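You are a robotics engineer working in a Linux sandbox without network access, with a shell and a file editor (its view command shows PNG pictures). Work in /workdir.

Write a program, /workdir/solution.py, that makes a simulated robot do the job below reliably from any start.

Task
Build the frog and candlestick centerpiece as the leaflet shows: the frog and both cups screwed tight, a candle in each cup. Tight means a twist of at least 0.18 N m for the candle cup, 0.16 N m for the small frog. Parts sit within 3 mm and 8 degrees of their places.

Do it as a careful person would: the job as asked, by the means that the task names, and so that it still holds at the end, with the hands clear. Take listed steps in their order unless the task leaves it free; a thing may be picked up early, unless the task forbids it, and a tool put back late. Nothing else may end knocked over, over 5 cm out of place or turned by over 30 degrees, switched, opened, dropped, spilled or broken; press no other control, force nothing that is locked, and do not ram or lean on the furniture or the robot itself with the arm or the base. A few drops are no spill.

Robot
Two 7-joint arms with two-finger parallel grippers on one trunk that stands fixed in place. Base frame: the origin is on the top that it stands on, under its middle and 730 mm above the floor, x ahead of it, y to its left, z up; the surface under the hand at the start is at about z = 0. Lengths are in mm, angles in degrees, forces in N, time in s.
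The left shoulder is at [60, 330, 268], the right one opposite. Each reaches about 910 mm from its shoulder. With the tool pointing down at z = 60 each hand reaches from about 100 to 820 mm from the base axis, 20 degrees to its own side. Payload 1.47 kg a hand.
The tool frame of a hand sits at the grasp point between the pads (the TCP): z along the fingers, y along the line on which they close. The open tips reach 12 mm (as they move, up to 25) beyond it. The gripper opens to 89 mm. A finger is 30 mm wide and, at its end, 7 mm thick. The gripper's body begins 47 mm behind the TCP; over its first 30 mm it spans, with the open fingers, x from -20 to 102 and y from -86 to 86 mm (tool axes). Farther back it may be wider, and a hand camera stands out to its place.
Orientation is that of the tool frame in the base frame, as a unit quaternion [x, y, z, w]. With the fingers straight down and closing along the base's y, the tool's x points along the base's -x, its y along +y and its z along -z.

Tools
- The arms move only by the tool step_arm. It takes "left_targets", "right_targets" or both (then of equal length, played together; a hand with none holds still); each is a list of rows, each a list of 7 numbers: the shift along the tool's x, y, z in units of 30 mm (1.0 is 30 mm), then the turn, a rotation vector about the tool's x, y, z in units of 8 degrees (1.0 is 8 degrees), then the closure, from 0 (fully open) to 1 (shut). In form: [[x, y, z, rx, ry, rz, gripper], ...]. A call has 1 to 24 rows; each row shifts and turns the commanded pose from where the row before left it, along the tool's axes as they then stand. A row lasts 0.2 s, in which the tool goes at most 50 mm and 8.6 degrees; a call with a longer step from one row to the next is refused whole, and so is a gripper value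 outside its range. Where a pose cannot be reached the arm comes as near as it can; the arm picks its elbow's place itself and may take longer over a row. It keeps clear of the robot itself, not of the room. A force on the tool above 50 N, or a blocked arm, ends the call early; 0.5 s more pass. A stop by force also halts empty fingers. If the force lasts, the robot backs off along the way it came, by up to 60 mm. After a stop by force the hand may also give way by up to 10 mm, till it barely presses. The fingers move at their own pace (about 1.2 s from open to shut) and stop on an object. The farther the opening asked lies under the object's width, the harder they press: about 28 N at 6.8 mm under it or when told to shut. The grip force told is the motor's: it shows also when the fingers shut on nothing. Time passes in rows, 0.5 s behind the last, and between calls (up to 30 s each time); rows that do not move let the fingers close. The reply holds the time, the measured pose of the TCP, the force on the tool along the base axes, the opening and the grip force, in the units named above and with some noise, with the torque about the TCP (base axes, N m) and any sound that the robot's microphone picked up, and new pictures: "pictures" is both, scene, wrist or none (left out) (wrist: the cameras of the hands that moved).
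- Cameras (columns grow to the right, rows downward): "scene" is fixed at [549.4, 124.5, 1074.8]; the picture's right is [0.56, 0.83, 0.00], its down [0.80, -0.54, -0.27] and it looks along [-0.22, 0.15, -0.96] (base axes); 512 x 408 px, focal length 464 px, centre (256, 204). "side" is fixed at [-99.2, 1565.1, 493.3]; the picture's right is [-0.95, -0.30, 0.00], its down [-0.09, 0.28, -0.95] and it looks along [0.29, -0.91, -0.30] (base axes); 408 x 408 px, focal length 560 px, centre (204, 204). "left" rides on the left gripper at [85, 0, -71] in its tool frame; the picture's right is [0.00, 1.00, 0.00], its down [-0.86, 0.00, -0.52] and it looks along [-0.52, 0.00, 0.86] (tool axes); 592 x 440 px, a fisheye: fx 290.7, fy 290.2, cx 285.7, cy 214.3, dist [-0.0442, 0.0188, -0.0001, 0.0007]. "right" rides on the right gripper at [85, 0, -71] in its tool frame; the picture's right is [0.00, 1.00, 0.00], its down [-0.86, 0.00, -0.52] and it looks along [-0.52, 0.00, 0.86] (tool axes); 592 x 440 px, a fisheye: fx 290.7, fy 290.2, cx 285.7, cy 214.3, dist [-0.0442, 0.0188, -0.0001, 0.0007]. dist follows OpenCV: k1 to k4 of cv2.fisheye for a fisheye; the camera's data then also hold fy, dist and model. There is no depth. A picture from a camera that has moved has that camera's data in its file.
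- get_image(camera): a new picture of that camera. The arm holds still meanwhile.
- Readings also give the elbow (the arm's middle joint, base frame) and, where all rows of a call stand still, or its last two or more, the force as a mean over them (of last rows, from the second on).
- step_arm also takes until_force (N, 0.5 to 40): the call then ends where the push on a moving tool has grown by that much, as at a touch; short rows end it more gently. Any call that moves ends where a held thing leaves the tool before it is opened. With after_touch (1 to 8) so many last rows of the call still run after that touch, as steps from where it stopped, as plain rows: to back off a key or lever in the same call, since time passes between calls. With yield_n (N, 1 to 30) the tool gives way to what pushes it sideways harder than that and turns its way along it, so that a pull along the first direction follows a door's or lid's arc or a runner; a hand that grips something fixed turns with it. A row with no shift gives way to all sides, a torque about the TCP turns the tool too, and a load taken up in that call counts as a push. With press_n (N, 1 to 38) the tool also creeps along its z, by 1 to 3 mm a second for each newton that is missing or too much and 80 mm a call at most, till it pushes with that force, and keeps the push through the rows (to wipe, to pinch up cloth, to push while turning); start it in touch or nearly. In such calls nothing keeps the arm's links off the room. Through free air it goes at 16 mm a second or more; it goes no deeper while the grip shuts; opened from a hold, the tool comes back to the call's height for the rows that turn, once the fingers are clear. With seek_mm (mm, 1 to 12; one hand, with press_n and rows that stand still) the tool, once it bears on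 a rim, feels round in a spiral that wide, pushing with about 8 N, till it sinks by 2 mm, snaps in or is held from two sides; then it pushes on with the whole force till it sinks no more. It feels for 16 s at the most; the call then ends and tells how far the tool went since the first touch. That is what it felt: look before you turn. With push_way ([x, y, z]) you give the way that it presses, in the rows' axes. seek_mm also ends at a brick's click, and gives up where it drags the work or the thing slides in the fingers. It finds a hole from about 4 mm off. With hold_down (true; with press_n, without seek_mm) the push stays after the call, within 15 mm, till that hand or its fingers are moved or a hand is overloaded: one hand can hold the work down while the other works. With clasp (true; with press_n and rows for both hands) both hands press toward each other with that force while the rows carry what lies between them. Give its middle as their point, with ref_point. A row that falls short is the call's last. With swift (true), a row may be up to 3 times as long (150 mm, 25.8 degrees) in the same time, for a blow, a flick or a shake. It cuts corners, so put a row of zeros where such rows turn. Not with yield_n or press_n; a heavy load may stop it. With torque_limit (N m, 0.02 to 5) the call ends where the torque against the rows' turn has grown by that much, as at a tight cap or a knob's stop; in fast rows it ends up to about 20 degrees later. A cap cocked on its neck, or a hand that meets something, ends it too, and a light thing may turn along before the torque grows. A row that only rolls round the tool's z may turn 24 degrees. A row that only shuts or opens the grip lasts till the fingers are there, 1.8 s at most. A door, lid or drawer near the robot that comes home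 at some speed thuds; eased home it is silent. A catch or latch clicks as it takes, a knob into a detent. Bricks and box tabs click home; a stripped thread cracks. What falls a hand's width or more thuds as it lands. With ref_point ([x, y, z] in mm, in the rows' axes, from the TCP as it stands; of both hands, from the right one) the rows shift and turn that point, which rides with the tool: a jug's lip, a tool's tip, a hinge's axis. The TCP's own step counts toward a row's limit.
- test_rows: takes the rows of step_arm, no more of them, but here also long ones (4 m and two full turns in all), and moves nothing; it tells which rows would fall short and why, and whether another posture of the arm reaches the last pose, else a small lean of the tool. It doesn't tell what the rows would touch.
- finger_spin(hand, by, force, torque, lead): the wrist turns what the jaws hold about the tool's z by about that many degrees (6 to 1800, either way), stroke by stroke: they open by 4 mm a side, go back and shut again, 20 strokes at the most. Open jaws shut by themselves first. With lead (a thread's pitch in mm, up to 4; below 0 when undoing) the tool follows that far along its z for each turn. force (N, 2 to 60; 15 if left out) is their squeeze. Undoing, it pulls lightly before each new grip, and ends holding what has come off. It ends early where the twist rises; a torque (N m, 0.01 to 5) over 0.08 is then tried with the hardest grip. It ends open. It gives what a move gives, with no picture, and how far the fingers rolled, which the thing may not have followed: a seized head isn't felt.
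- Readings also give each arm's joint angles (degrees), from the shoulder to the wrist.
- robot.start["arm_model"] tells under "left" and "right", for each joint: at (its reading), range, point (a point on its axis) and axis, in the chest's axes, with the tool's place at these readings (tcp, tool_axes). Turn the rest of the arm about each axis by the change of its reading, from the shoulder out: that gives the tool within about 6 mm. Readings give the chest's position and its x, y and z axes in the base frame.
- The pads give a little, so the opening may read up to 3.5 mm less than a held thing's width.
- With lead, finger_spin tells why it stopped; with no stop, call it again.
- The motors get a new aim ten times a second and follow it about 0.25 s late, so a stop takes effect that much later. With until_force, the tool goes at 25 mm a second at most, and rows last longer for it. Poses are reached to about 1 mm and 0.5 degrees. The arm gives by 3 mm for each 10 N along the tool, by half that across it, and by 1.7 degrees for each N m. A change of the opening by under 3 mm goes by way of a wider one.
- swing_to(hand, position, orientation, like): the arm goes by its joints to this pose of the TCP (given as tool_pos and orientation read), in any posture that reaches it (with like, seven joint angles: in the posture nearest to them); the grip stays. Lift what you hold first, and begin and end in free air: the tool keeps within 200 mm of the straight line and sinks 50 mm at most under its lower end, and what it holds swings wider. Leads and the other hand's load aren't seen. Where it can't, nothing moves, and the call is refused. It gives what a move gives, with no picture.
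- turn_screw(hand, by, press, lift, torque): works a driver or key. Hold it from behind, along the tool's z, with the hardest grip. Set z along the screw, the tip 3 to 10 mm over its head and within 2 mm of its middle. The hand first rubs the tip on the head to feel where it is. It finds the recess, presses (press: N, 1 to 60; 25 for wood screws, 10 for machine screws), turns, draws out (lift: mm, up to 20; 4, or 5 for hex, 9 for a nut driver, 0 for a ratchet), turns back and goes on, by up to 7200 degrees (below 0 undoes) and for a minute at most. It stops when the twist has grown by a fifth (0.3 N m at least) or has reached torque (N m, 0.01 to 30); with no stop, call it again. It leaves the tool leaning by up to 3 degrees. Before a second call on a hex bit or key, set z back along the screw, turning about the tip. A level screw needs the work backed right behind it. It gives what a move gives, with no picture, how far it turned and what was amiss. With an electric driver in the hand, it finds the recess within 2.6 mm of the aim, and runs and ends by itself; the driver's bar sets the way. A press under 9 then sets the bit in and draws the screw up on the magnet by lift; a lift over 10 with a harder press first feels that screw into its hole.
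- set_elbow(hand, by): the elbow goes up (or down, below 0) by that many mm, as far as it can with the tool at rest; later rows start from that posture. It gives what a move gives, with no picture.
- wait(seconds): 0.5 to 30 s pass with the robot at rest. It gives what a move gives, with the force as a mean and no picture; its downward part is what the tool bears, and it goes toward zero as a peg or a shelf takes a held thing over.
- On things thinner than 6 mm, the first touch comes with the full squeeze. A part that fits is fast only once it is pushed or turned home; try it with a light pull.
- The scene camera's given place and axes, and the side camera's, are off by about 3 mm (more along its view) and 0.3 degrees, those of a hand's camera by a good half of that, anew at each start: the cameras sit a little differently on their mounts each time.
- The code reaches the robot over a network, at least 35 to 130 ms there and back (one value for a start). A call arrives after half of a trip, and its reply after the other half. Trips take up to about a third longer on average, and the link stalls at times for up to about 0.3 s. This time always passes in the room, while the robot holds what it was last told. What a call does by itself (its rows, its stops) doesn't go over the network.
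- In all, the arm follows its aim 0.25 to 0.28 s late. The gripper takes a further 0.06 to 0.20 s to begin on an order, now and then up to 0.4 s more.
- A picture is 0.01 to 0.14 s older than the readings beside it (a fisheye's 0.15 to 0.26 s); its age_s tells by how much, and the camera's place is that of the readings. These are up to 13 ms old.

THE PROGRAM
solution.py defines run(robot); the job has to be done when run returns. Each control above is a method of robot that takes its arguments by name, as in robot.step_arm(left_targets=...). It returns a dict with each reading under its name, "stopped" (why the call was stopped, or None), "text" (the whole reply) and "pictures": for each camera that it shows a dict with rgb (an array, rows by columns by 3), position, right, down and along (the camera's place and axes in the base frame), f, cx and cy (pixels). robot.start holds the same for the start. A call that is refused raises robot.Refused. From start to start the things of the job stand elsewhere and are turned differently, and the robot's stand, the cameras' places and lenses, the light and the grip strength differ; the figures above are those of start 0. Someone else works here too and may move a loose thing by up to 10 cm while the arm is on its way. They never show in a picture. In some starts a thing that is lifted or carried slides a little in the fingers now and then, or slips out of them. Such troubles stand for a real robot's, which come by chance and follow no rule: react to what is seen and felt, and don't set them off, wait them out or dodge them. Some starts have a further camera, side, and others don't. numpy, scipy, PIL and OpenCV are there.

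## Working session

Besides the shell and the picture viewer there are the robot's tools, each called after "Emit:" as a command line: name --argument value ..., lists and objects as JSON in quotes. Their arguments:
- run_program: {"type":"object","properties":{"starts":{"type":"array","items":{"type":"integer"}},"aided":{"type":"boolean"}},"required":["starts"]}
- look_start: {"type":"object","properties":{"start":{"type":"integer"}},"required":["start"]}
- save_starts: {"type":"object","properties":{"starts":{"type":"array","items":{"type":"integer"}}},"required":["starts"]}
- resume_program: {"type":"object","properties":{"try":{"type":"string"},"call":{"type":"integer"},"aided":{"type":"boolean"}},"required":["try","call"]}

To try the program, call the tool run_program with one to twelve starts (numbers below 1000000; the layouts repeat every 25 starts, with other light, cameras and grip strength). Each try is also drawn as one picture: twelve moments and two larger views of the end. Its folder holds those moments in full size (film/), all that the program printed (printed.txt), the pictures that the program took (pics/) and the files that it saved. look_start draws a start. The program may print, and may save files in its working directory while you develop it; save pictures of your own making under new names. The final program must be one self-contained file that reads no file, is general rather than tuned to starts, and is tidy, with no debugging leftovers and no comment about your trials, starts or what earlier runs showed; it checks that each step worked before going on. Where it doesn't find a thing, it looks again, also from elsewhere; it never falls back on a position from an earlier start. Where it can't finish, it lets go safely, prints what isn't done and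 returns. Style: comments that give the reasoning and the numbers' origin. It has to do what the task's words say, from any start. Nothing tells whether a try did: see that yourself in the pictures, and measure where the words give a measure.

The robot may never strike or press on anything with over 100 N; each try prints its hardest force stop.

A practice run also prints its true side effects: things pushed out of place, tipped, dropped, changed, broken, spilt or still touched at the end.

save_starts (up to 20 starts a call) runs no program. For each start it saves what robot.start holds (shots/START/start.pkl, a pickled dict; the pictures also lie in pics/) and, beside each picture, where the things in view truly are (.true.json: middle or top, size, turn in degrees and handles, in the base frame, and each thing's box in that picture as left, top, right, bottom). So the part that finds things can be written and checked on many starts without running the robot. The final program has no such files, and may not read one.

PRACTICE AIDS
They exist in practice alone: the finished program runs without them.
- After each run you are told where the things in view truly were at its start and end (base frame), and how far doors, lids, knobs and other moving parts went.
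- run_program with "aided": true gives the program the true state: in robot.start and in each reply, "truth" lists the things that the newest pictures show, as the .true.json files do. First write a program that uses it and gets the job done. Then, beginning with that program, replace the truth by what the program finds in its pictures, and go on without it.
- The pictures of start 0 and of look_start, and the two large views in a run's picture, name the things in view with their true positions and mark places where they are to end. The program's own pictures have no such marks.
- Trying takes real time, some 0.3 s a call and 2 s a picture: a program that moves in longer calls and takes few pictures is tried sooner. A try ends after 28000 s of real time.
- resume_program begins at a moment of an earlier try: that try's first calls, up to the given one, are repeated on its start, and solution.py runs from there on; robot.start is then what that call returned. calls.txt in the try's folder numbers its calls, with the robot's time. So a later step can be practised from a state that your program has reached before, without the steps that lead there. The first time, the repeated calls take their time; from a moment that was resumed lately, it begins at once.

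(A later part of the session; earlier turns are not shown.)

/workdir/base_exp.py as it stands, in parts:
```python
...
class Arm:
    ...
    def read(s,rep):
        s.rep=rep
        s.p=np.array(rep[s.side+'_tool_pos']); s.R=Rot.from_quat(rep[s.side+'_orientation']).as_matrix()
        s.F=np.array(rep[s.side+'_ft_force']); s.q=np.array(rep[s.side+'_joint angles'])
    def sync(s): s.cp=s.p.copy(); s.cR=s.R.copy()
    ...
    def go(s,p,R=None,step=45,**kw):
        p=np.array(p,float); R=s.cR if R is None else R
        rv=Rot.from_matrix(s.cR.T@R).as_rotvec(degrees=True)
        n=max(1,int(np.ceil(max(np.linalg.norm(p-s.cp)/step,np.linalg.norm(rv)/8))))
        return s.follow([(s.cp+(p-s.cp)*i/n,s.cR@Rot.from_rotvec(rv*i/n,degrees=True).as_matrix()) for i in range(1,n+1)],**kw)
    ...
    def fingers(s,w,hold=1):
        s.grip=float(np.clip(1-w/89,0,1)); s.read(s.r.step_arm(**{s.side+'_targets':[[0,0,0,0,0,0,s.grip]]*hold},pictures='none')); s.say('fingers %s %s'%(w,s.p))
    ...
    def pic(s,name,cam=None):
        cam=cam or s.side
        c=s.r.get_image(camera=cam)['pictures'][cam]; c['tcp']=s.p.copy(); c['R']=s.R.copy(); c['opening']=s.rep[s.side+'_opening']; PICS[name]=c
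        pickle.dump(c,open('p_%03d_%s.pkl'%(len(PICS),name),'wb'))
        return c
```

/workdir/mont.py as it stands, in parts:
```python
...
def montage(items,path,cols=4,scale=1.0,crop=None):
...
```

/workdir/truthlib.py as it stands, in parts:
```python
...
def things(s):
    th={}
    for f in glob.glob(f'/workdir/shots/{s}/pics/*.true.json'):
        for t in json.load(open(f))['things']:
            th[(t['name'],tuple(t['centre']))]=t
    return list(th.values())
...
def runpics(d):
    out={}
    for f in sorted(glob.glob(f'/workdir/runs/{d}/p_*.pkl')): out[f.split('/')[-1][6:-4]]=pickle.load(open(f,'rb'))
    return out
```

View /workdir/view/a.png

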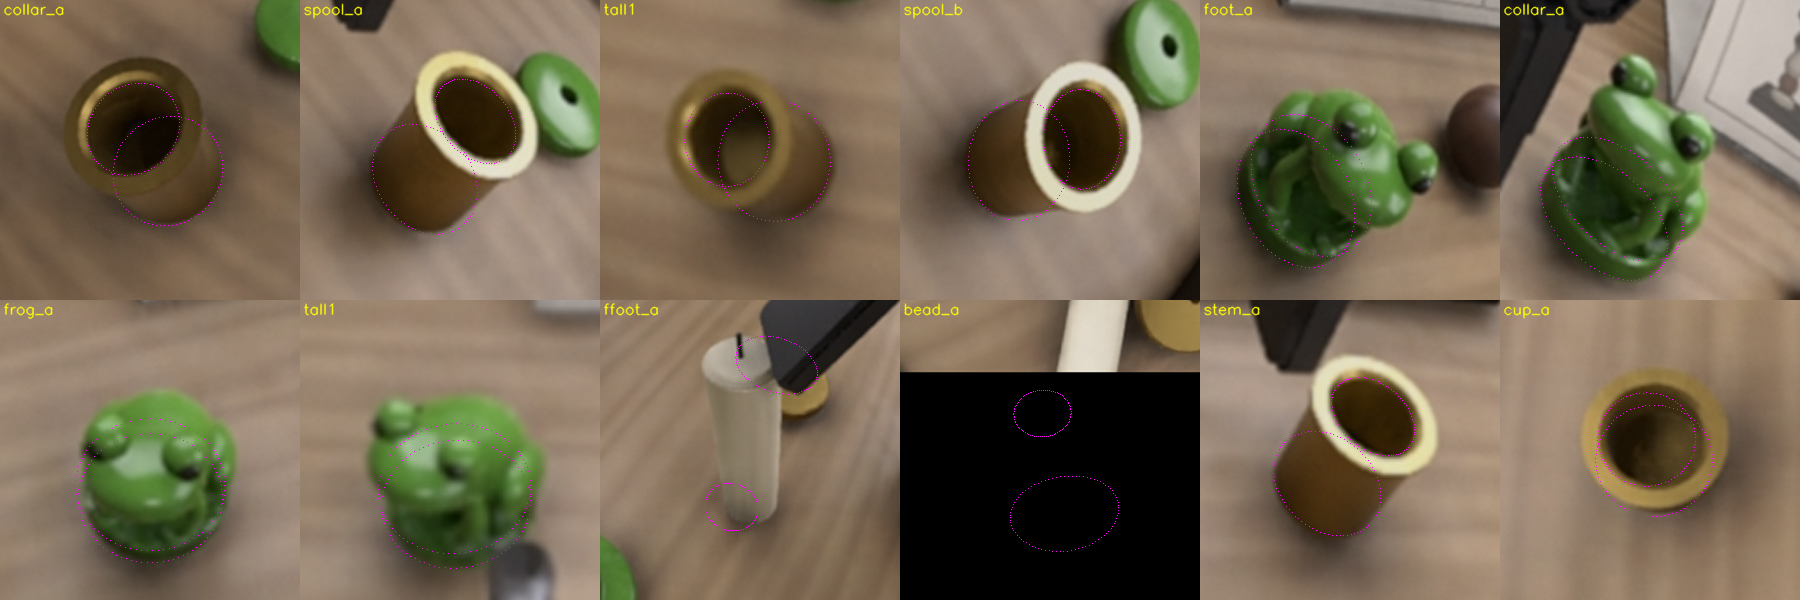

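```bash
cd /workdir; ls; cat base_exp.py; cat camlib.py truthlib.py mont.py
```

```text
base_exp.py
camlib.py
fit1.py
kin.py
mont.py
old
pics
runs
shots
solution.py
start0
truthlib.py
view
import numpy as np, pickle, time, cv2
from scipy.spatial.transform import Rotation as Rot
DOWN=np.array([[-1.,0,0],[0,1,0],[0,0,-1]])
def Rz(a): return Rot.from_euler('z',a,degrees=True).as_matrix()
def Ry(a): return Rot.from_euler('y',a,degrees=True).as_matrix()
def wrap(a): return (a+180)%360-180
def tip(w): return 12-42.04+np.sqrt(55**2-(35.465-(89-w)/2)**2)
PICS={}
def log(*a):
    with open('log.txt','a') as f: print(*a,file=f)
class Arm:
    def __init__(s,robot,side):
        s.r=robot; s.side=side; s.read(robot.start); s.grip=1-robot.start[side+'_opening']/89 if robot.start[side+'_finger_force']<3 else 1.0; s.grip=float(np.clip(s.grip,0,1)); s.sync()
        s.sign=1 if side=='left' else -1; s.S=np.array([60,330.*s.sign])
    def read(s,rep):
        s.rep=rep
        s.p=np.array(rep[s.side+'_tool_pos']); s.R=Rot.from_quat(rep[s.side+'_orientation']).as_matrix()
        s.F=np.array(rep[s.side+'_ft_force']); s.q=np.array(rep[s.side+'_joint angles'])
    def sync(s): s.cp=s.p.copy(); s.cR=s.R.copy()
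    def rowsof(s,poses):
        out=[];p0,R0=s.cp,s.cR
        for p,R in poses:
            out.append([float(v) for v in (*(R0.T@(p-p0)/30),*(Rot.from_matrix(R0.T@R).as_rotvec(degrees=True)/8),s.grip)]); p0,R0=p,R
        return out
    def follow(s,poses,hold=0,tag='go',**kw):
        rows=s.rowsof(poses)+[[0,0,0,0,0,0,s.grip]]*hold
        t=time.time()
        for i in range(0,len(rows),24):
            s.read(s.r.step_arm(**{s.side+'_targets':rows[i:i+24]},pictures='none',**kw))
            if s.rep['stopped']: break
        p,R=poses[-1]; s.cp=p; s.cR=R
        e=s.p-p; er=Rot.from_matrix(R.T@s.R).as_rotvec(degrees=True)
        s.say('%s %s err %s %s'%(tag,p.round(1),e.round(1),er.round(1))+' real %.1f'%(time.time()-t))
        if s.rep['stopped'] or np.linalg.norm(e)>7 or np.linalg.norm(er)>2 or 'press_n' in kw: s.sync()
        return s.rep
    def go(s,p,R=None,step=45,**kw):
        p=np.array(p,float); R=s.cR if R is None else R
        rv=Rot.from_matrix(s.cR.T@R).as_rotvec(degrees=True)
        n=max(1,int(np.ceil(max(np.linalg.norm(p-s.cp)/step,np.linalg.norm(rv)/8))))
        return s.follow([(s.cp+(p-s.cp)*i/n,s.cR@Rot.from_rotvec(rv*i/n,degrees=True).as_matrix()) for i in range(1,n+1)],**kw)
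    def polar(s,p):
        d=p[:2]-s.S; return np.hypot(*d),np.degrees(np.arctan2(d[1],d[0]))
    def yaw(s): return np.degrees(np.arctan2(-s.cR[1,0],-s.cR[0,0]))
    def travel(s,p,yaw,**kw):
        p=np.array(p,float)
        r0,a0=s.polar(s.cp); r1,a1=s.polar(p); y0=s.yaw()
        t0=-s.sign*-s.q[6]; t0=t0+wrap(y0-a0-180-t0); t1=wrap(yaw-a1-180)
        def pose(f):
            r,a,t,z=(1-f)*np.array([r0,a0,t0,s.cp[2]])+f*np.array([r1,a1,t1,p[2]])
            return np.array([*(s.S+r*np.array([np.cos(np.radians(a)),np.sin(np.radians(a))])),z]),Rz(a+t+180)@DOWN
        L=np.linalg.norm([r1-r0,max(r0,r1)*np.radians(a1-a0),p[2]-s.cp[2]]); T=abs(a1+t1-a0-t0)
        n=max(1,int(np.ceil(max(L/45,T/8))))
        return s.follow([pose(i/n) for i in range(1,n+1)],tag='travel',**kw)
    def settle(s,p,R=None,tol=.3,n=5):
        p=np.array(p,float); R=s.cR if R is None else R
        for i in range(n):
            if np.abs(s.p-p).max()<tol: break
            s.cp=p+.6*(s.p-p); s.follow([(p,R)],hold=0,tag='settle')
        s.cp=p
    def fingers(s,w,hold=1):
        s.grip=float(np.clip(1-w/89,0,1)); s.read(s.r.step_arm(**{s.side+'_targets':[[0,0,0,0,0,0,s.grip]]*hold},pictures='none')); s.say('fingers %s %s'%(w,s.p))
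    def say(s,txt):
        r=s.rep
        ex=[l[:200] for l in r['text'].split('\n') if not l.startswith(('left_','right_','chest','time_s')) and 'joints allow' not in l]
        log(s.side[0],txt,'t',r['time_s'],'F',r[s.side+'_ft_force'],'T',r[s.side+'_torque'],'op',r[s.side+'_opening'],r[s.side+'_finger_force'],'q',s.q.round().astype(int)[[2,3,6]],ex or '')
    def pic(s,name,cam=None):
        cam=cam or s.side
        c=s.r.get_image(camera=cam)['pictures'][cam]; c['tcp']=s.p.copy(); c['R']=s.R.copy(); c['opening']=s.rep[s.side+'_opening']; PICS[name]=c
        pickle.dump(c,open('p_%03d_%s.pkl'%(len(PICS),name),'wb'))
        return c
import numpy as np, cv2
def rays(c, uv):
    uv=np.atleast_2d(np.array(uv,float))
    x=(uv[:,0]-c['cx'])/c['f']; y=(uv[:,1]-c['cy'])/c.get('fy',c['f'])
    if c.get('model')=='fisheye':
        k=c['dist']; rd=np.hypot(x,y); th=rd.copy()
        for _ in range(8):
            t2=th*th
            th=th-(th*(1+k[0]*t2+k[1]*t2**2+k[2]*t2**3+k[3]*t2**4)-rd)/(1+3*k[0]*t2+5*k[1]*t2**2+7*k[2]*t2**3+9*k[3]*t2**4)
        s=np.sin(th)/np.maximum(rd,1e-9)
        d=np.stack([x*s,y*s,np.cos(th)],1)
    else:
        d=np.stack([x,y,np.ones_like(x)],1); d/=np.linalg.norm(d,axis=1)[:,None]
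    return d@np.array([c['right'],c['down'],c['along']])
def proj(c,P):
    P=np.asarray(P,float)
    q=(P-np.array(c['position']))@np.array([c['right'],c['down'],c['along']]).T
    if c.get('model')=='fisheye':
        k=c['dist']; r=np.hypot(q[...,0],q[...,1]); th=np.arctan2(r,q[...,2]); t2=th*th
        s=th*(1+k[0]*t2+k[1]*t2**2+k[2]*t2**3+k[3]*t2**4)/np.maximum(r,1e-9)
        return np.stack([c['cx']+c['f']*q[...,0]*s,c['cy']+c['fy']*q[...,1]*s],-1)
    return np.stack([c['cx']+c['f']*q[...,0]/q[...,2],c['cy']+c['f']*q[...,1]/q[...,2]],-1)
def tri(cs,uvs):
    A=np.zeros((3,3));b=np.zeros(3)
    for c,uv in zip(cs,uvs):
        d=rays(c,uv)[0]; M=np.eye(3)-np.outer(d,d); A+=M; b+=M@np.array(c['position'])
    return np.linalg.solve(A,b)
def onz(c,uv,z=0):
    d=rays(c,uv); p=np.array(c['position'])
    return p+d*((z-p[2])/d[:,2])[:,None]
def fixcam(c,mount=(85,0,-71)):
    """camera place from the tool reading"""
    c=dict(c)
    if c.get('model')=='fisheye' and 'tcp' in c:
        k=np.radians(31.134); dn,al,ri=c['down'],c['along'],c['right']
        R=np.array([-np.sin(k)*al-np.cos(k)*dn,ri,np.cos(k)*al-np.sin(k)*dn]).T
        c['position']=c['tcp']+R@np.array(mount)
    return c
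def overlay(c,p,circles,r=45,S=5,name='',zc=None):
    p=np.array(p,float); zc=np.mean([z for _,z in circles]) if zc is None else zc
    u,v=proj(c,p+[0,0,zc]); S=S*145/290*np.linalg.norm(p+[0,0,zc]-c['position'])/145*2; n=int(r*5)
    M=np.array([[-S,0,n+S*u],[0,-S,n+S*v]])
    im=cv2.warpAffine(c['rgb'],M,(2*n,2*n),flags=cv2.INTER_CUBIC)
    a=np.linspace(0,2*np.pi,90)
    for rr,z in circles:
        uv=proj(c,p+np.stack([rr*np.cos(a),rr*np.sin(a),0*a+z],1))@M[:,:2].T+M[:,2]
        for q in uv: cv2.circle(im,(int(round(q[0])),int(round(q[1]))),0,(255,0,255),1)
    return name,im
import json,glob,pickle,numpy as np
def things(s):
    th={}
    for f in glob.glob(f'/workdir/shots/{s}/pics/*.true.json'):
        for t in json.load(open(f))['things']:
            th[(t['name'],tuple(t['centre']))]=t
    return list(th.values())
def start(s): return pickle.load(open(f'/workdir/shots/{s}/start.pkl','rb'))
def runpics(d):
    out={}
    for f in sorted(glob.glob(f'/workdir/runs/{d}/p_*.pkl')): out[f.split('/')[-1][6:-4]]=pickle.load(open(f,'rb'))
    return out
import cv2,numpy as np
def montage(items,path,cols=4,scale=1.0,crop=None):
    ims=[]
    for n,im in items:
        if crop: im=im[crop[1]:crop[3],crop[0]:crop[2]]
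        im=cv2.resize(np.ascontiguousarray(im),None,fx=scale,fy=scale,interpolation=cv2.INTER_CUBIC if scale>1 else cv2.INTER_AREA)
        cv2.putText(im,str(n),(3,14),cv2.FONT_HERSHEY_SIMPLEX,.5,(255,255,0),1,cv2.LINE_AA); ims.append(im)
    h=max(i.shape[0] for i in ims); w=max(i.shape[1] for i in ims)
    W=np.zeros((h*((len(ims)+cols-1)//cols),w*cols,3),np.uint8)
    for k,im in enumerate(ims): W[k//cols*h:k//cols*h+im.shape[0],k%cols*w:k%cols*w+im.shape[1]]=im
    cv2.imwrite(path,W[...,::-1])
```

View /workdir/start0/pics/000_scene.png

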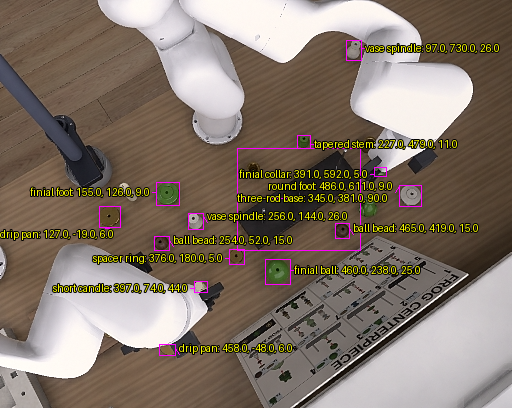

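```bash
cd /workdir; ls view runs old; cat runs/005_start0/calls.txt | tail -15; ls runs/005_start0; python3 -c "
from truthlib import *
for t in things(0): print(t)
" | cut -c1-250
```

```text
old:

runs:
003_start0
004_start0
005_start0
006_start0
006_start17
006_start22
006_start24
006_start3
006_start6
007_start2

view:
a.png
b.png
leaf.png
s0_left.png
s0_right.png
s0_scene.png
s0_side.png
scenes0.png
scenes1.png
scenes2.png
sides.png
78 40.6 s step_arm
79 40.7 s get_image
80 41.9 s step_arm
81 42.0 s get_image
82 43.0 s step_arm
83 43.1 s get_image
84 43.9 s step_arm
85 44.9 s step_arm
86 45.9 s step_arm
87 46.9 s step_arm
88 47.9 s step_arm
89 48.9 s step_arm
90 49.0 s get_image
91 50.4 s step_arm
92 50.5 s get_image
calls.txt
film
film.png
pics
pics.pkl
printed.txt
solution.py
{'name': 'three-rod base', 'centre': [345.0, 381.0, 90.0], 'size': [300.0, 90.0, 180.0], 'yaw': -89.0, 'tilt': 0, 'foot_top_z': [0.0, 180.0], 'box': [26, 20, 316, 136]}
{'name': 'round foot', 'centre': [486.0, 611.0, 9.0], 'size': [50.0, 50.0, 18.0], 'yaw': -21.0, 'tilt': 0, 'foot_top_z': [0.0, 18.0], 'box': [350, 158, 388, 197]}
{'name': 'ball bead', 'centre': [254.0, 52.0, 15.0], 'size': [34.0, 34.0, 29.0], 'yaw': -145.0, 'tilt': 0, 'foot_top_z': [0.0, 29.0], 'box': [-17, 40, 15, 79]}
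{'name': 'vase spindle', 'centre': [97.0, 730.0, 26.0], 'size': [35.0, 35.0, 52.0], 'yaw': -47.0, 'tilt': 0, 'foot_top_z': [0.0, 52.0]}
{'name': 'spacer ring', 'centre': [376.0, 180.0, 5.0], 'size': [34.0, 34.0, 9.0], 'yaw': 165.0, 'tilt': 0, 'foot_top_z': [0.0, 9.0], 'box': [50, 100, 73, 129]}
{'name': 'spool spindle', 'centre': [265.0, 661.0, 15.0], 'size': [30.0, 30.0, 30.0], 'yaw': 180.0, 'tilt': 0, 'foot_top_z': [0.0, 30.0], 'box': [403, -9, 448, 29]}
{'name': 'drip pan', 'centre': [458.0, -48.0, 6.0], 'size': [50.0, 50.0, 11.0], 'yaw': -61.0, 'tilt': 0, 'foot_top_z': [0.0, 11.0], 'box': [-10, 162, 9, 191]}
{'name': 'finial foot', 'centre': [155.0, 126.0, 9.0], 'size': [56.0, 56.0, 17.0], 'yaw': 28.0, 'tilt': 0, 'foot_top_z': [0.0, 17.0], 'box': [5, -48, 59, 17]}
{'name': 'tapered stem', 'centre': [227.0, 479.0, 11.0], 'size': [32.0, 32.0, 22.0], 'yaw': 47.0, 'tilt': 0, 'foot_top_z': [0.0, 22.0], 'box': [247, -47, 278, -20]}
{'name': 'finial collar', 'centre': [391.0, 592.0, 5.0], 'size': [36.0, 36.0, 10.0], 'yaw': 175.0, 'tilt': 0, 'foot_top_z': [0.0, 10.0], 'box': [346, 87, 379, 120]}
{'name': 'finial ball', 'centre': [460.0, 238.0, 25.0], 'size': [56.0, 56.0, 50.0], 'yaw': 100.0, 'tilt': 0, 'foot_top_z': [0.0, 50.0], 'box': [72, 148, 113, 192]}
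{'name': 'round foot', 'centre': [356.0, -6.0, 9.0], 'size': [50.0, 50.0, 18.0], 'yaw': -115.0, 'tilt': 0, 'foot_top_z': [0.0, 18.0], 'box': [-17, 103, 9, 142]}
{'name': 'vase spindle', 'centre': [256.0, 144.0, 26.0], 'size': [35.0, 35.0, 52.0], 'yaw': -159.0, 'tilt': 0, 'foot_top_z': [0.0, 52.0], 'box': [-1, 17, 52, 72]}
{'name': 'ball bead', 'centre': [465.0, 419.0, 15.0], 'size': [34.0, 34.0, 29.0], 'yaw': 72.0, 'tilt': 0, 'foot_top_z': [0.0, 29.0], 'box': [201, 150, 230, 178]}
{'name': 'drip pan', 'centre': [127.0, -19.0, 6.0], 'size': [50.0, 50.0, 11.0], 'yaw': 166.0, 'tilt': 0, 'foot_top_z': [0.0, 11.0]}
{'name': 'short candle', 'centre': [397.0, 74.0, 44.0], 'size': [22.0, 22.0, 88.0], 'yaw': -28.0, 'tilt': 0, 'foot_top_z': [0.0, 88.0], 'box': [-12, 129, 31, 164]}
```

View /workdir/view/leaf.png

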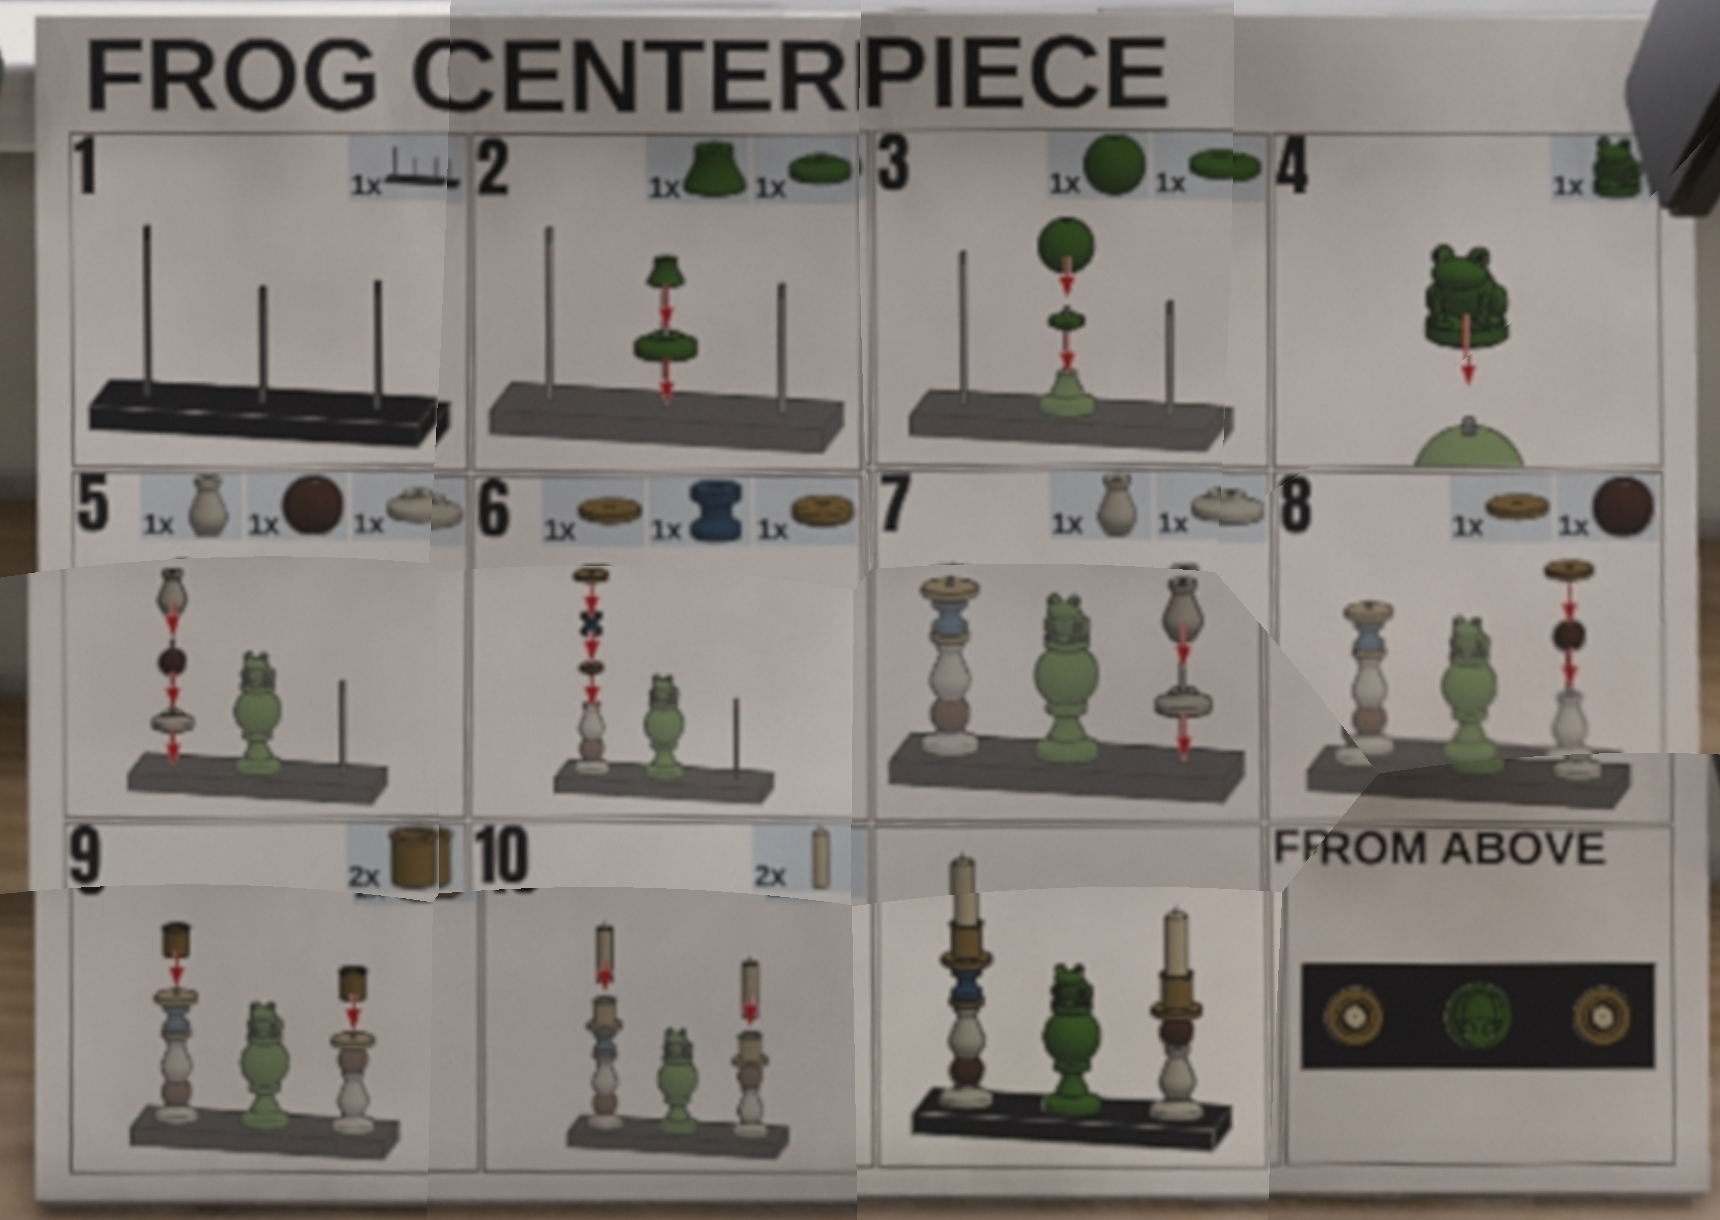

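```bash
cd /workdir; cat runs/005_start0/solution.py | tail -60; cat runs/005_start0/printed.txt | cut -c1-220 | tail -30
```

```text
    def polar(s,p):
        d=p[:2]-s.S; return np.hypot(*d),np.degrees(np.arctan2(d[1],d[0]))
    def yaw(s): return np.degrees(np.arctan2(-s.cR[1,0],-s.cR[0,0]))
    def travel(s,p,yaw,**kw):
        p=np.array(p,float)
        r0,a0=s.polar(s.cp); r1,a1=s.polar(p); y0=s.yaw()
        t0=-s.sign*-s.q[6]; t0=t0+wrap(y0-a0-180-t0); t1=wrap(yaw-a1-180)
        def pose(f):
            r,a,t,z=(1-f)*np.array([r0,a0,t0,s.cp[2]])+f*np.array([r1,a1,t1,p[2]])
            return np.array([*(s.S+r*np.array([np.cos(np.radians(a)),np.sin(np.radians(a))])),z]),Rz(a+t+180)@DOWN
        L=np.linalg.norm([r1-r0,max(r0,r1)*np.radians(a1-a0),p[2]-s.cp[2]]); T=abs(a1+t1-a0-t0)
        n=max(1,int(np.ceil(max(L/45,T/8))))
        return s.follow([pose(i/n) for i in range(1,n+1)],tag='travel',**kw)
    def settle(s,p,R=None,tol=.3,n=5):
        p=np.array(p,float); R=s.cR if R is None else R
        for i in range(n):
            if np.abs(s.p-p).max()<tol: break
            s.cp=s.p.copy(); s.follow([(p,R)],hold=1,tag='settle')
        s.cp=p
    def fingers(s,w,hold=1):
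        s.grip=float(np.clip(1-w/89,0,1)); s.read(s.r.step_arm(**{s.side+'_targets':[[0,0,0,0,0,0,s.grip]]*hold},pictures='none')); s.say('fingers %s %s'%(w,s.p))
    def say(s,txt):
        r=s.rep
        print(s.side[0],txt,'t',r['time_s'],'F',r[s.side+'_ft_force'],'T',r[s.side+'_torque'],'op',r[s.side+'_opening'],r[s.side+'_finger_force'],'q',s.q.round().astype(int),r['stopped'] or '',{k:v for k,v in r.items() if not k.startswith(('left_','right_','chest')) and k not in('stopped','text','time_s','truth','pictures')} or '',[l for l in r['text'].split('\n') if ':' not in l] or '')
    def pic(s,name,cam=None):
        cam=cam or s.side
        c=s.r.get_image(camera=cam)['pictures'][cam]; c['tcp']=s.p.copy(); c['R']=s.R.copy(); c['opening']=s.rep[s.side+'_opening']; PICS[name]=c
        pickle.dump(PICS,open('pics.pkl','wb'))
        return c
def run(robot):
    L=Arm(robot,'left'); Rr=Arm(robot,'right')
    L.go([*L.p[:2],330]); Rr.go([*Rr.p[:2],330])
    Rr.travel([60,-700,330],-90-90)
    L.travel([430,330,330],180)
    def test(p,yaw):
        p=np.array(p,float); R=Rz(yaw)@DOWN
        r=robot.test_rows(left_targets=L.rowsof([(np.array([*p[:2],250]),R),(p,R)]))
        print(p,yaw,r['text'][:230])
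    for x in (200,220,240,260,280,300):
        for yaw in (180,90,50): test([x,330,24],yaw)
    for x in (700,740,760,780): test([x,330,24],180)
    for y in (700,750,800,850,900,950): test([150,y,24],260)
    for p in ([100,100],[60,100],[130,0],[60,-90],[100,-100],[130,-60],[170,-225],[200,-200],[0,560]):
        a=L.polar(np.array(p))[1]
        for t in (0,60,-60): test([*p,24],180+a+t)
    print(robot.set_elbow(hand='left',by=100)['text'])
    L.read(robot.wait(seconds=.5)); L.sync()
    # finial foot
    w=56; z=tip(w)+1.5
    L.travel([155,126,200],115); L.fingers(76)
    L.go([155,126,70],hold=1); L.pic('ff_over')
    L.go([155,126,z+6],step=20); L.settle([155,126,z]); L.pic('ff_at')
    L.fingers(0); L.pic('ff_held0')
    L.go([155,126,230]); L.pic('ff_held1')
    L.travel([345,381,230],240)
    L.pic('ff_held2')
    L.go([345,381,127+z+25],hold=1); L.pic('ff_rod0')
    L.go([345+30*np.cos(np.radians(240)),381+30*np.sin(np.radians(240)),127+z+8],hold=1); L.pic('ff_rod1')
    L.go([344.5,381.5,127+z+8]); L.settle([344.5,381.5,127+z+6]);L.pic('ff_rod2')
    L.go([344.5,381.5,127+z-10],step=2,until_force=3); L.pic('ff_rod3')
right_orientation: [1.0, -0.001, 0.001, 0.0]
right_ft_force: [0.6, 0.3, -0.7]
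right_torque: [0.01, 0.0, 0.0]
right_opening: 88.8
right_finger_force: 0.0
right_joint angles: [-36.3, -30.7, -41.5, 120.5, -19.8, 83.8, -71.2]
right_elbow: [-54.6, -291.2, 541.1]
chest position: [-0.1, -0.1, 268.0]
chest axes: [[1.0, 0.0, 0.0], [0.0, 1.0, 0.0], [0.0, 0.0, 1.0]]
l travel [155. 126. 200.] err [-1.3 -0.7 -0.8] [-0.   0.4  0.3] real 1.9 t 23.4 F [-0.3, -0.1, 0.2] T [0.01, -0.01, 0.0] op 89.0 0.1 q [ 30 -60  30 161  26  77 -26]  {"left joints allow a turn about the tool's z of": [25
l fingers 76 [154.  125.5 199.1] t 24.6 F [1.1, -1.0, -0.6] T [0.04, 0.03, 0.03] op 76.0 0.0 q [ 30 -60  29 161  26  77 -26]  {"left joints allow a turn about the tool's z of": [250.0, -160.0]} 
l go [155. 126.  70.] err [-1.5 -3.2 -2.3] [-0.1  0.2  0.3] real 1.9 t 26.3 F [0.5, 0.9, 0.7] T [0.02, 0.0, 0.0] op 76.0 0.0 q [ 37 -39  40 175  36  43 -24]  {"left joints allow a turn about the tool's z of": [220.0, 0.0
l go [155.  126.   29.1] err [ 0.9 -1.9 -0.7] [-0.2 -0.1  0.3] real 0.9 t 27.6 F [0.9, -0.4, 0.5] T [-0.03, 0.0, 0.01] op 76.0 0.0 q [ 41 -23  34 176  30  26 -20]  {"left joints allow a turn about the tool's z of": [220.
l settle [155.  126.   23.1] err [0.6 1.2 0.1] [-0.2 -0.   0.3] real 0.8 t 28.6 F [0.3, 0.4, 0.2] T [0.01, 0.01, 0.01] op 76.0 0.1 q [ 41 -21  35 177  31  24 -20]  {"left joints allow a turn about the tool's z of": [220.
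l settle [155.  126.   23.1] err [-0.5 -0.6  0. ] [-0.2  0.1  0.2] real 0.9 t 29.6 F [0.0, 0.5, -1.0] T [-0.03, 0.01, 0.04] op 76.0 0.1 q [ 41 -21  35 177  31  24 -20]  {"left joints allow a turn about the tool's z of": 
l settle [155.  126.   23.1] err [-0.5 -0.5  0. ] [-0.2  0.1  0.2] real 0.8 t 30.6 F [0.7, 0.0, 0.7] T [0.01, 0.02, -0.03] op 76.0 0.0 q [ 41 -21  35 177  31  24 -20]  {"left joints allow a turn about the tool's z of": [
l settle [155.  126.   23.1] err [ 0.   0.3 -1. ] [-0.2 -0.   0.1] real 1.2 t 31.6 F [-0.7, -0.1, -0.5] T [0.01, -0.04, 0.01] op 76.0 0.0 q [ 41 -21  35 177  31  23 -20]  {"left joints allow a turn about the tool's z of"
l settle [155.  126.   23.1] err [-0.1  0.4  0. ] [-0.2 -0.   0.3] real 0.8 t 32.6 F [-0.3, 0.2, 0.4] T [-0.02, -0.01, 0.01] op 76.0 0.2 q [ 41 -21  35 177  31  24 -20]  {"left joints allow a turn about the tool's z of":
l fingers 0 [154.6 126.4  23.2] t 34.9 F [0.0, 0.6, -0.1] T [-0.03, 0.01, 0.0] op 55.5 27.8 q [ 41 -21  35 177  31  24 -20]  {"left joints allow a turn about the tool's z of": [220.0, 0.0]} 
l go [155. 126. 230.] err [-0.4  0.5  2.6] [-0.2 -0.   0.3] real 2.6 t 36.7 F [0.8, 0.4, -0.1] T [0.02, -0.03, -0.04] op 55.5 27.2 q [ 39 -57  19 156  16  79 -18]  {"left joints allow a turn about the tool's z of": [250.
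l travel [345. 381. 230.] err [ 0.6  2.5 -0.7] [ 0.1 -0.4  0.2] real 5.1 t 40.6 F [-0.3, 0.0, -0.1] T [0.02, -0.01, 0.02] op 55.5 27.5 q [-20 -36   8 148   5  68  44]  {"left joints allow a turn about the tool's z of": [
l go [345.  381.  175.1] err [-0.3  2.  -0.2] [ 0.1 -0.2  0.2] real 1.4 t 41.9 F [0.7, -0.6, 0.8] T [-0.01, 0.03, -0.01] op 55.5 27.5 q [-20 -33   9 156   6  58  44]  {"left joints allow a turn about the tool's z of": [2
l go [330.  355.  158.1] err [-0.6  0.6 -0.4] [ 0.1 -0.2  0.2] real 1.1 t 43.0 F [-0.8, -0.2, -0.2] T [-0.01, 0.0, 0.01] op 55.5 27.4 q [-17 -37  11 161   8  56  48]  {"left joints allow a turn about the tool's z of": [2
l go [344.5 381.5 158.1] err [0.8 0.2 0.4] [ 0.2 -0.3  0.2] real 1.2 t 43.9 F [0.2, 0.2, 0.5] T [0.02, 0.02, 0.0] op 55.5 27.3 q [-20 -32   9 157   6  54  45]  {"left joints allow a turn about the tool's z of": [280.0, -
l settle [344.5 381.5 156.1] err [-1.  -0.5 -0.5] [ 0.1 -0.2  0.2] real 1.2 t 44.9 F [0.3, -0.7, -0.2] T [0.02, -0.04, 0.01] op 55.5 27.1 q [-19 -32   9 158   6  54  45]  {"left joints allow a turn about the tool's z of"
l settle [344.5 381.5 156.1] err [0.1 0.6 0.6] [ 0.1 -0.2  0.2] real 1.1 t 45.9 F [0.3, 0.4, 0.0] T [-0.03, 0.0, 0.03] op 55.5 27.4 q [-20 -32   9 158   6  54  44]  {"left joints allow a turn about the tool's z of": [280
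l settle [344.5 381.5 156.1] err [ 0.7 -0.1 -1. ] [ 0.1 -0.2  0.2] real 1.4 t 46.9 F [0.4, 0.1, 0.2] T [-0.04, 0.03, -0.02] op 55.5 27.7 q [-20 -31   9 158   6  54  45]  {"left joints allow a turn about the tool's z of":
l settle [344.5 381.5 156.1] err [-1.2 -0.2  0.4] [ 0.1 -0.2  0.2] real 1.4 t 47.9 F [-0.8, 0.4, -0.2] T [-0.02, 0.03, -0.03] op 55.5 27.8 q [-19 -32   9 158   6  54  45]  {"left joints allow a turn about the tool's z of
l settle [344.5 381.5 156.1] err [-0.3  0.8  0.1] [ 0.1 -0.2  0.2] real 1.6 t 48.9 F [0.2, -1.1, 0.7] T [0.01, -0.02, 0.02] op 55.5 27.3 q [-20 -32   9 158   6  54  44]  {"left joints allow a turn about the tool's z of":
l go [344.5 381.5 140.1] err [ 0.   0.4 11.6] [ 0.2 -0.3  0.2] real 1.9 t 50.4 F [-0.1, -0.1, 0.0] T [-0.01, -0.03, 0.03] op 55.5 27.5 q [-20 -31   9 158   6  53  45] stopped in row 4 (left hand): the force on the tool c
```

```bash
cd /workdir; cp base_exp.py solution.py; cat >> solution.py <<'EOF'
def extra(r): return [l[:400] for l in r['text'].split('\n') if not l.startswith(('left_','right_','chest','time_s')) and 'joints allow' not in l]
def run(robot):
    L=Arm(robot,'left'); L.grip=1.0
    print(L.p)
    t=time.time()
    r=robot.step_arm(left_targets=[[0,0,0,0,0,0,1]]*3,press_n=6,seek_mm=5,pictures='none'); L.read(r); L.sync()
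    print(r['time_s'],L.p,L.F,r['stopped'],extra(r),time.time()-t)
    print({k:v for k,v in r.items() if not k.startswith(('left_','right_','chest')) and k not in('text','truth','pictures')})
    L.pic('seek')
    r=L.go([*L.p[:2],90],step=10,until_force=8); print(r['time_s'],L.p,L.F,extra(r))
    L.pic('low'); L.pic('lowside','side')
    r=L.go([*L.p[:2],60],step=5,until_force=4); print(r['time_s'],L.p,L.F,extra(r))
    L.pic('low2'); L.pic('lowside2','side')
    L.go([*L.p[:2],L.p[2]+3])
    L.fingers(70); print(extra(L.rep))
    L.pic('open')
    L.go([*L.p[:2],250]); L.pic('up')
EOF
```

```text
(no output)
```

Emit:
resume_program --try "005_start0" --call 92

```text
start 0: the program ran to its end; ended at 65 s after 13 calls; force stops 0; side effects: none; picture: runs/008_start0/film.png
truly, at the start (base frame, mm): three-rod base middle [345.0, 381.0, 90.0], turned -89.0 degrees; round foot middle [486.0, 611.0, 9.0], turned -21.0 degrees; ball bead middle [254.0, 52.0, 15.0], turned -145.0 degrees; vase spindle middle [97.0, 730.0, 26.0], turned -47.0 degrees; spacer ring middle [376.0, 180.0, 5.0], turned 165.0 degrees; spool spindle middle [265.0, 661.0, 15.0], turned 180.0 degrees; drip pan middle [458.0, -48.0, 6.0], turned -61.0 degrees; finial foot middle [155.0, 126.0, 9.0], turned 28.0 degrees; tapered stem middle [227.0, 479.0, 11.0], turned 47.0 degrees; finial collar middle [391.0, 592.0, 5.0], turned 175.0 degrees; finial ball middle [460.0, 238.0, 25.0], turned 100.0 degrees; round foot middle [356.0, -6.0, 9.0], turned -115.0 degrees; vase spindle middle [256.0, 144.0, 26.0], turned -159.0 degrees; ball bead middle [465.0, 419.0, 15.0], turned 72.0 degrees; drip pan middle [127.0, -19.0, 6.0], turned 166.0 degrees; short candle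 middle [397.0, 74.0, 44.0], turned -28.0 degrees
truly, at the end (base frame, mm): three-rod base middle [345.0, 381.0, 90.0], turned -89.0 degrees; round foot middle [486.0, 611.0, 9.0], turned -21.0 degrees; ball bead middle [254.0, 52.0, 15.0], turned -145.0 degrees; vase spindle middle [97.0, 730.0, 26.0], turned -47.0 degrees; spacer ring middle [376.0, 180.0, 5.0], turned 165.0 degrees; spool spindle middle [265.0, 661.0, 15.0], turned 180.0 degrees; drip pan middle [458.0, -48.0, 6.0], turned -61.0 degrees; finial foot middle [345.0, 381.0, 31.0], turned 154.0 degrees; tapered stem middle [227.0, 479.0, 11.0], turned 47.0 degrees; finial collar middle [391.0, 592.0, 5.0], turned 175.0 degrees; finial ball middle [460.0, 238.0, 25.0], turned 100.0 degrees; round foot middle [356.0, -6.0, 9.0], turned -115.0 degrees; vase spindle middle [256.0, 144.0, 26.0], turned -159.0 degrees; ball bead middle [465.0, 419.0, 15.0], turned 72.0 degrees; drip pan middle [127.0, -19.0, 6.0], turned 166.0 degrees; short candle middle [397.0, 74.0, 44.0], turned -28.0 degrees
[345.  381.7 151.5]
58.5 [343.4 380.7  83. ] [-0.5 -0.6  1.1] stopped in row 3 (left hand): it sank and bears again, or is held from two sides; the commanded pose is now the measured one ['the left tool went since the first touch: [-1.5, -1.3, -68.8]', 'stopped in row 3 (left hand): it sank and bears again, or is held from two sides; the commanded pose is now the measured one'] 12.04553771018982
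{'stopped': 'stopped in row 3 (left hand): it sank and bears again, or is held from two sides; the commanded pose is now the measured one', 'time_s': 58.5, "left joints allow a turn about the tool's z of": [270.0, -170.0], 'the left tool went since the first touch': [-1.5, -1.3, -68.8], 'stopped in row 3 (left hand)': 'it sank and bears again, or is held from two sides; the commanded pose is now the measured one'}
59.4 [343.3 380.5  90.4] [ 0.2  0.3 -0.5] []
61.0 [344.5 380.7  83. ] [-0.5  1.   0.3] ["stopped in row 4 (left hand): the force on the tool changed by as much as was asked; the commanded pose now lies on the row's line, as far along as the tool got"]
[]
```

```bash
cd /workdir; cat runs/008_start0/log.txt | cut -c1-250; python3 -c "
from truthlib import *; from mont import *
P=runpics('008_start0')
montage([(k,v['rgb']) for k,v in P.items()],'view/a.png',cols=3,scale=.9)"
```

```text
l go [343.4 380.7  90. ] err [-0.1 -0.2  0.4] [0. 0. 0.] real 1.4 t 59.4 F [0.2, 0.3, -0.5] T [-0.01, 0.01, -0.02] op 55.5 27.6 q [  9 164  45] 
l go [343.3 380.5  60. ] err [ 1.2  0.2 23. ] [-0.1  0.1  0. ] real 2.2 t 61.0 F [-0.5, 1.0, 0.3] T [0.03, -0.01, 0.04] op 55.5 27.1 q [  9 164  45] ["stopped in row 4 (left hand): the force on the tool changed by as much as was asked; the commanded 
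l go [344.5 380.7  86. ] err [-0.3  0.  -1. ] [ 0.1 -0.1 -0. ] real 1.3 t 62.0 F [0.7, -0.3, 0.4] T [0.01, -0.03, 0.01] op 55.5 27.5 q [  9 164  45] 
l fingers 70 [343.9 380.6  85. ] t 63.2 F [0.7, 0.4, -0.5] T [-0.02, 0.0, 0.02] op 70.5 0.0 q [  9 164  45] 
l go [343.9 380.6 250. ] err [-3.7 -1.7  0.1] [-0.1  0.1 -0.1] real 1.6 t 64.7 F [-0.6, 0.0, -0.4] T [-0.01, 0.02, 0.01] op 70.5 0.1 q [  6 147  46] 
```

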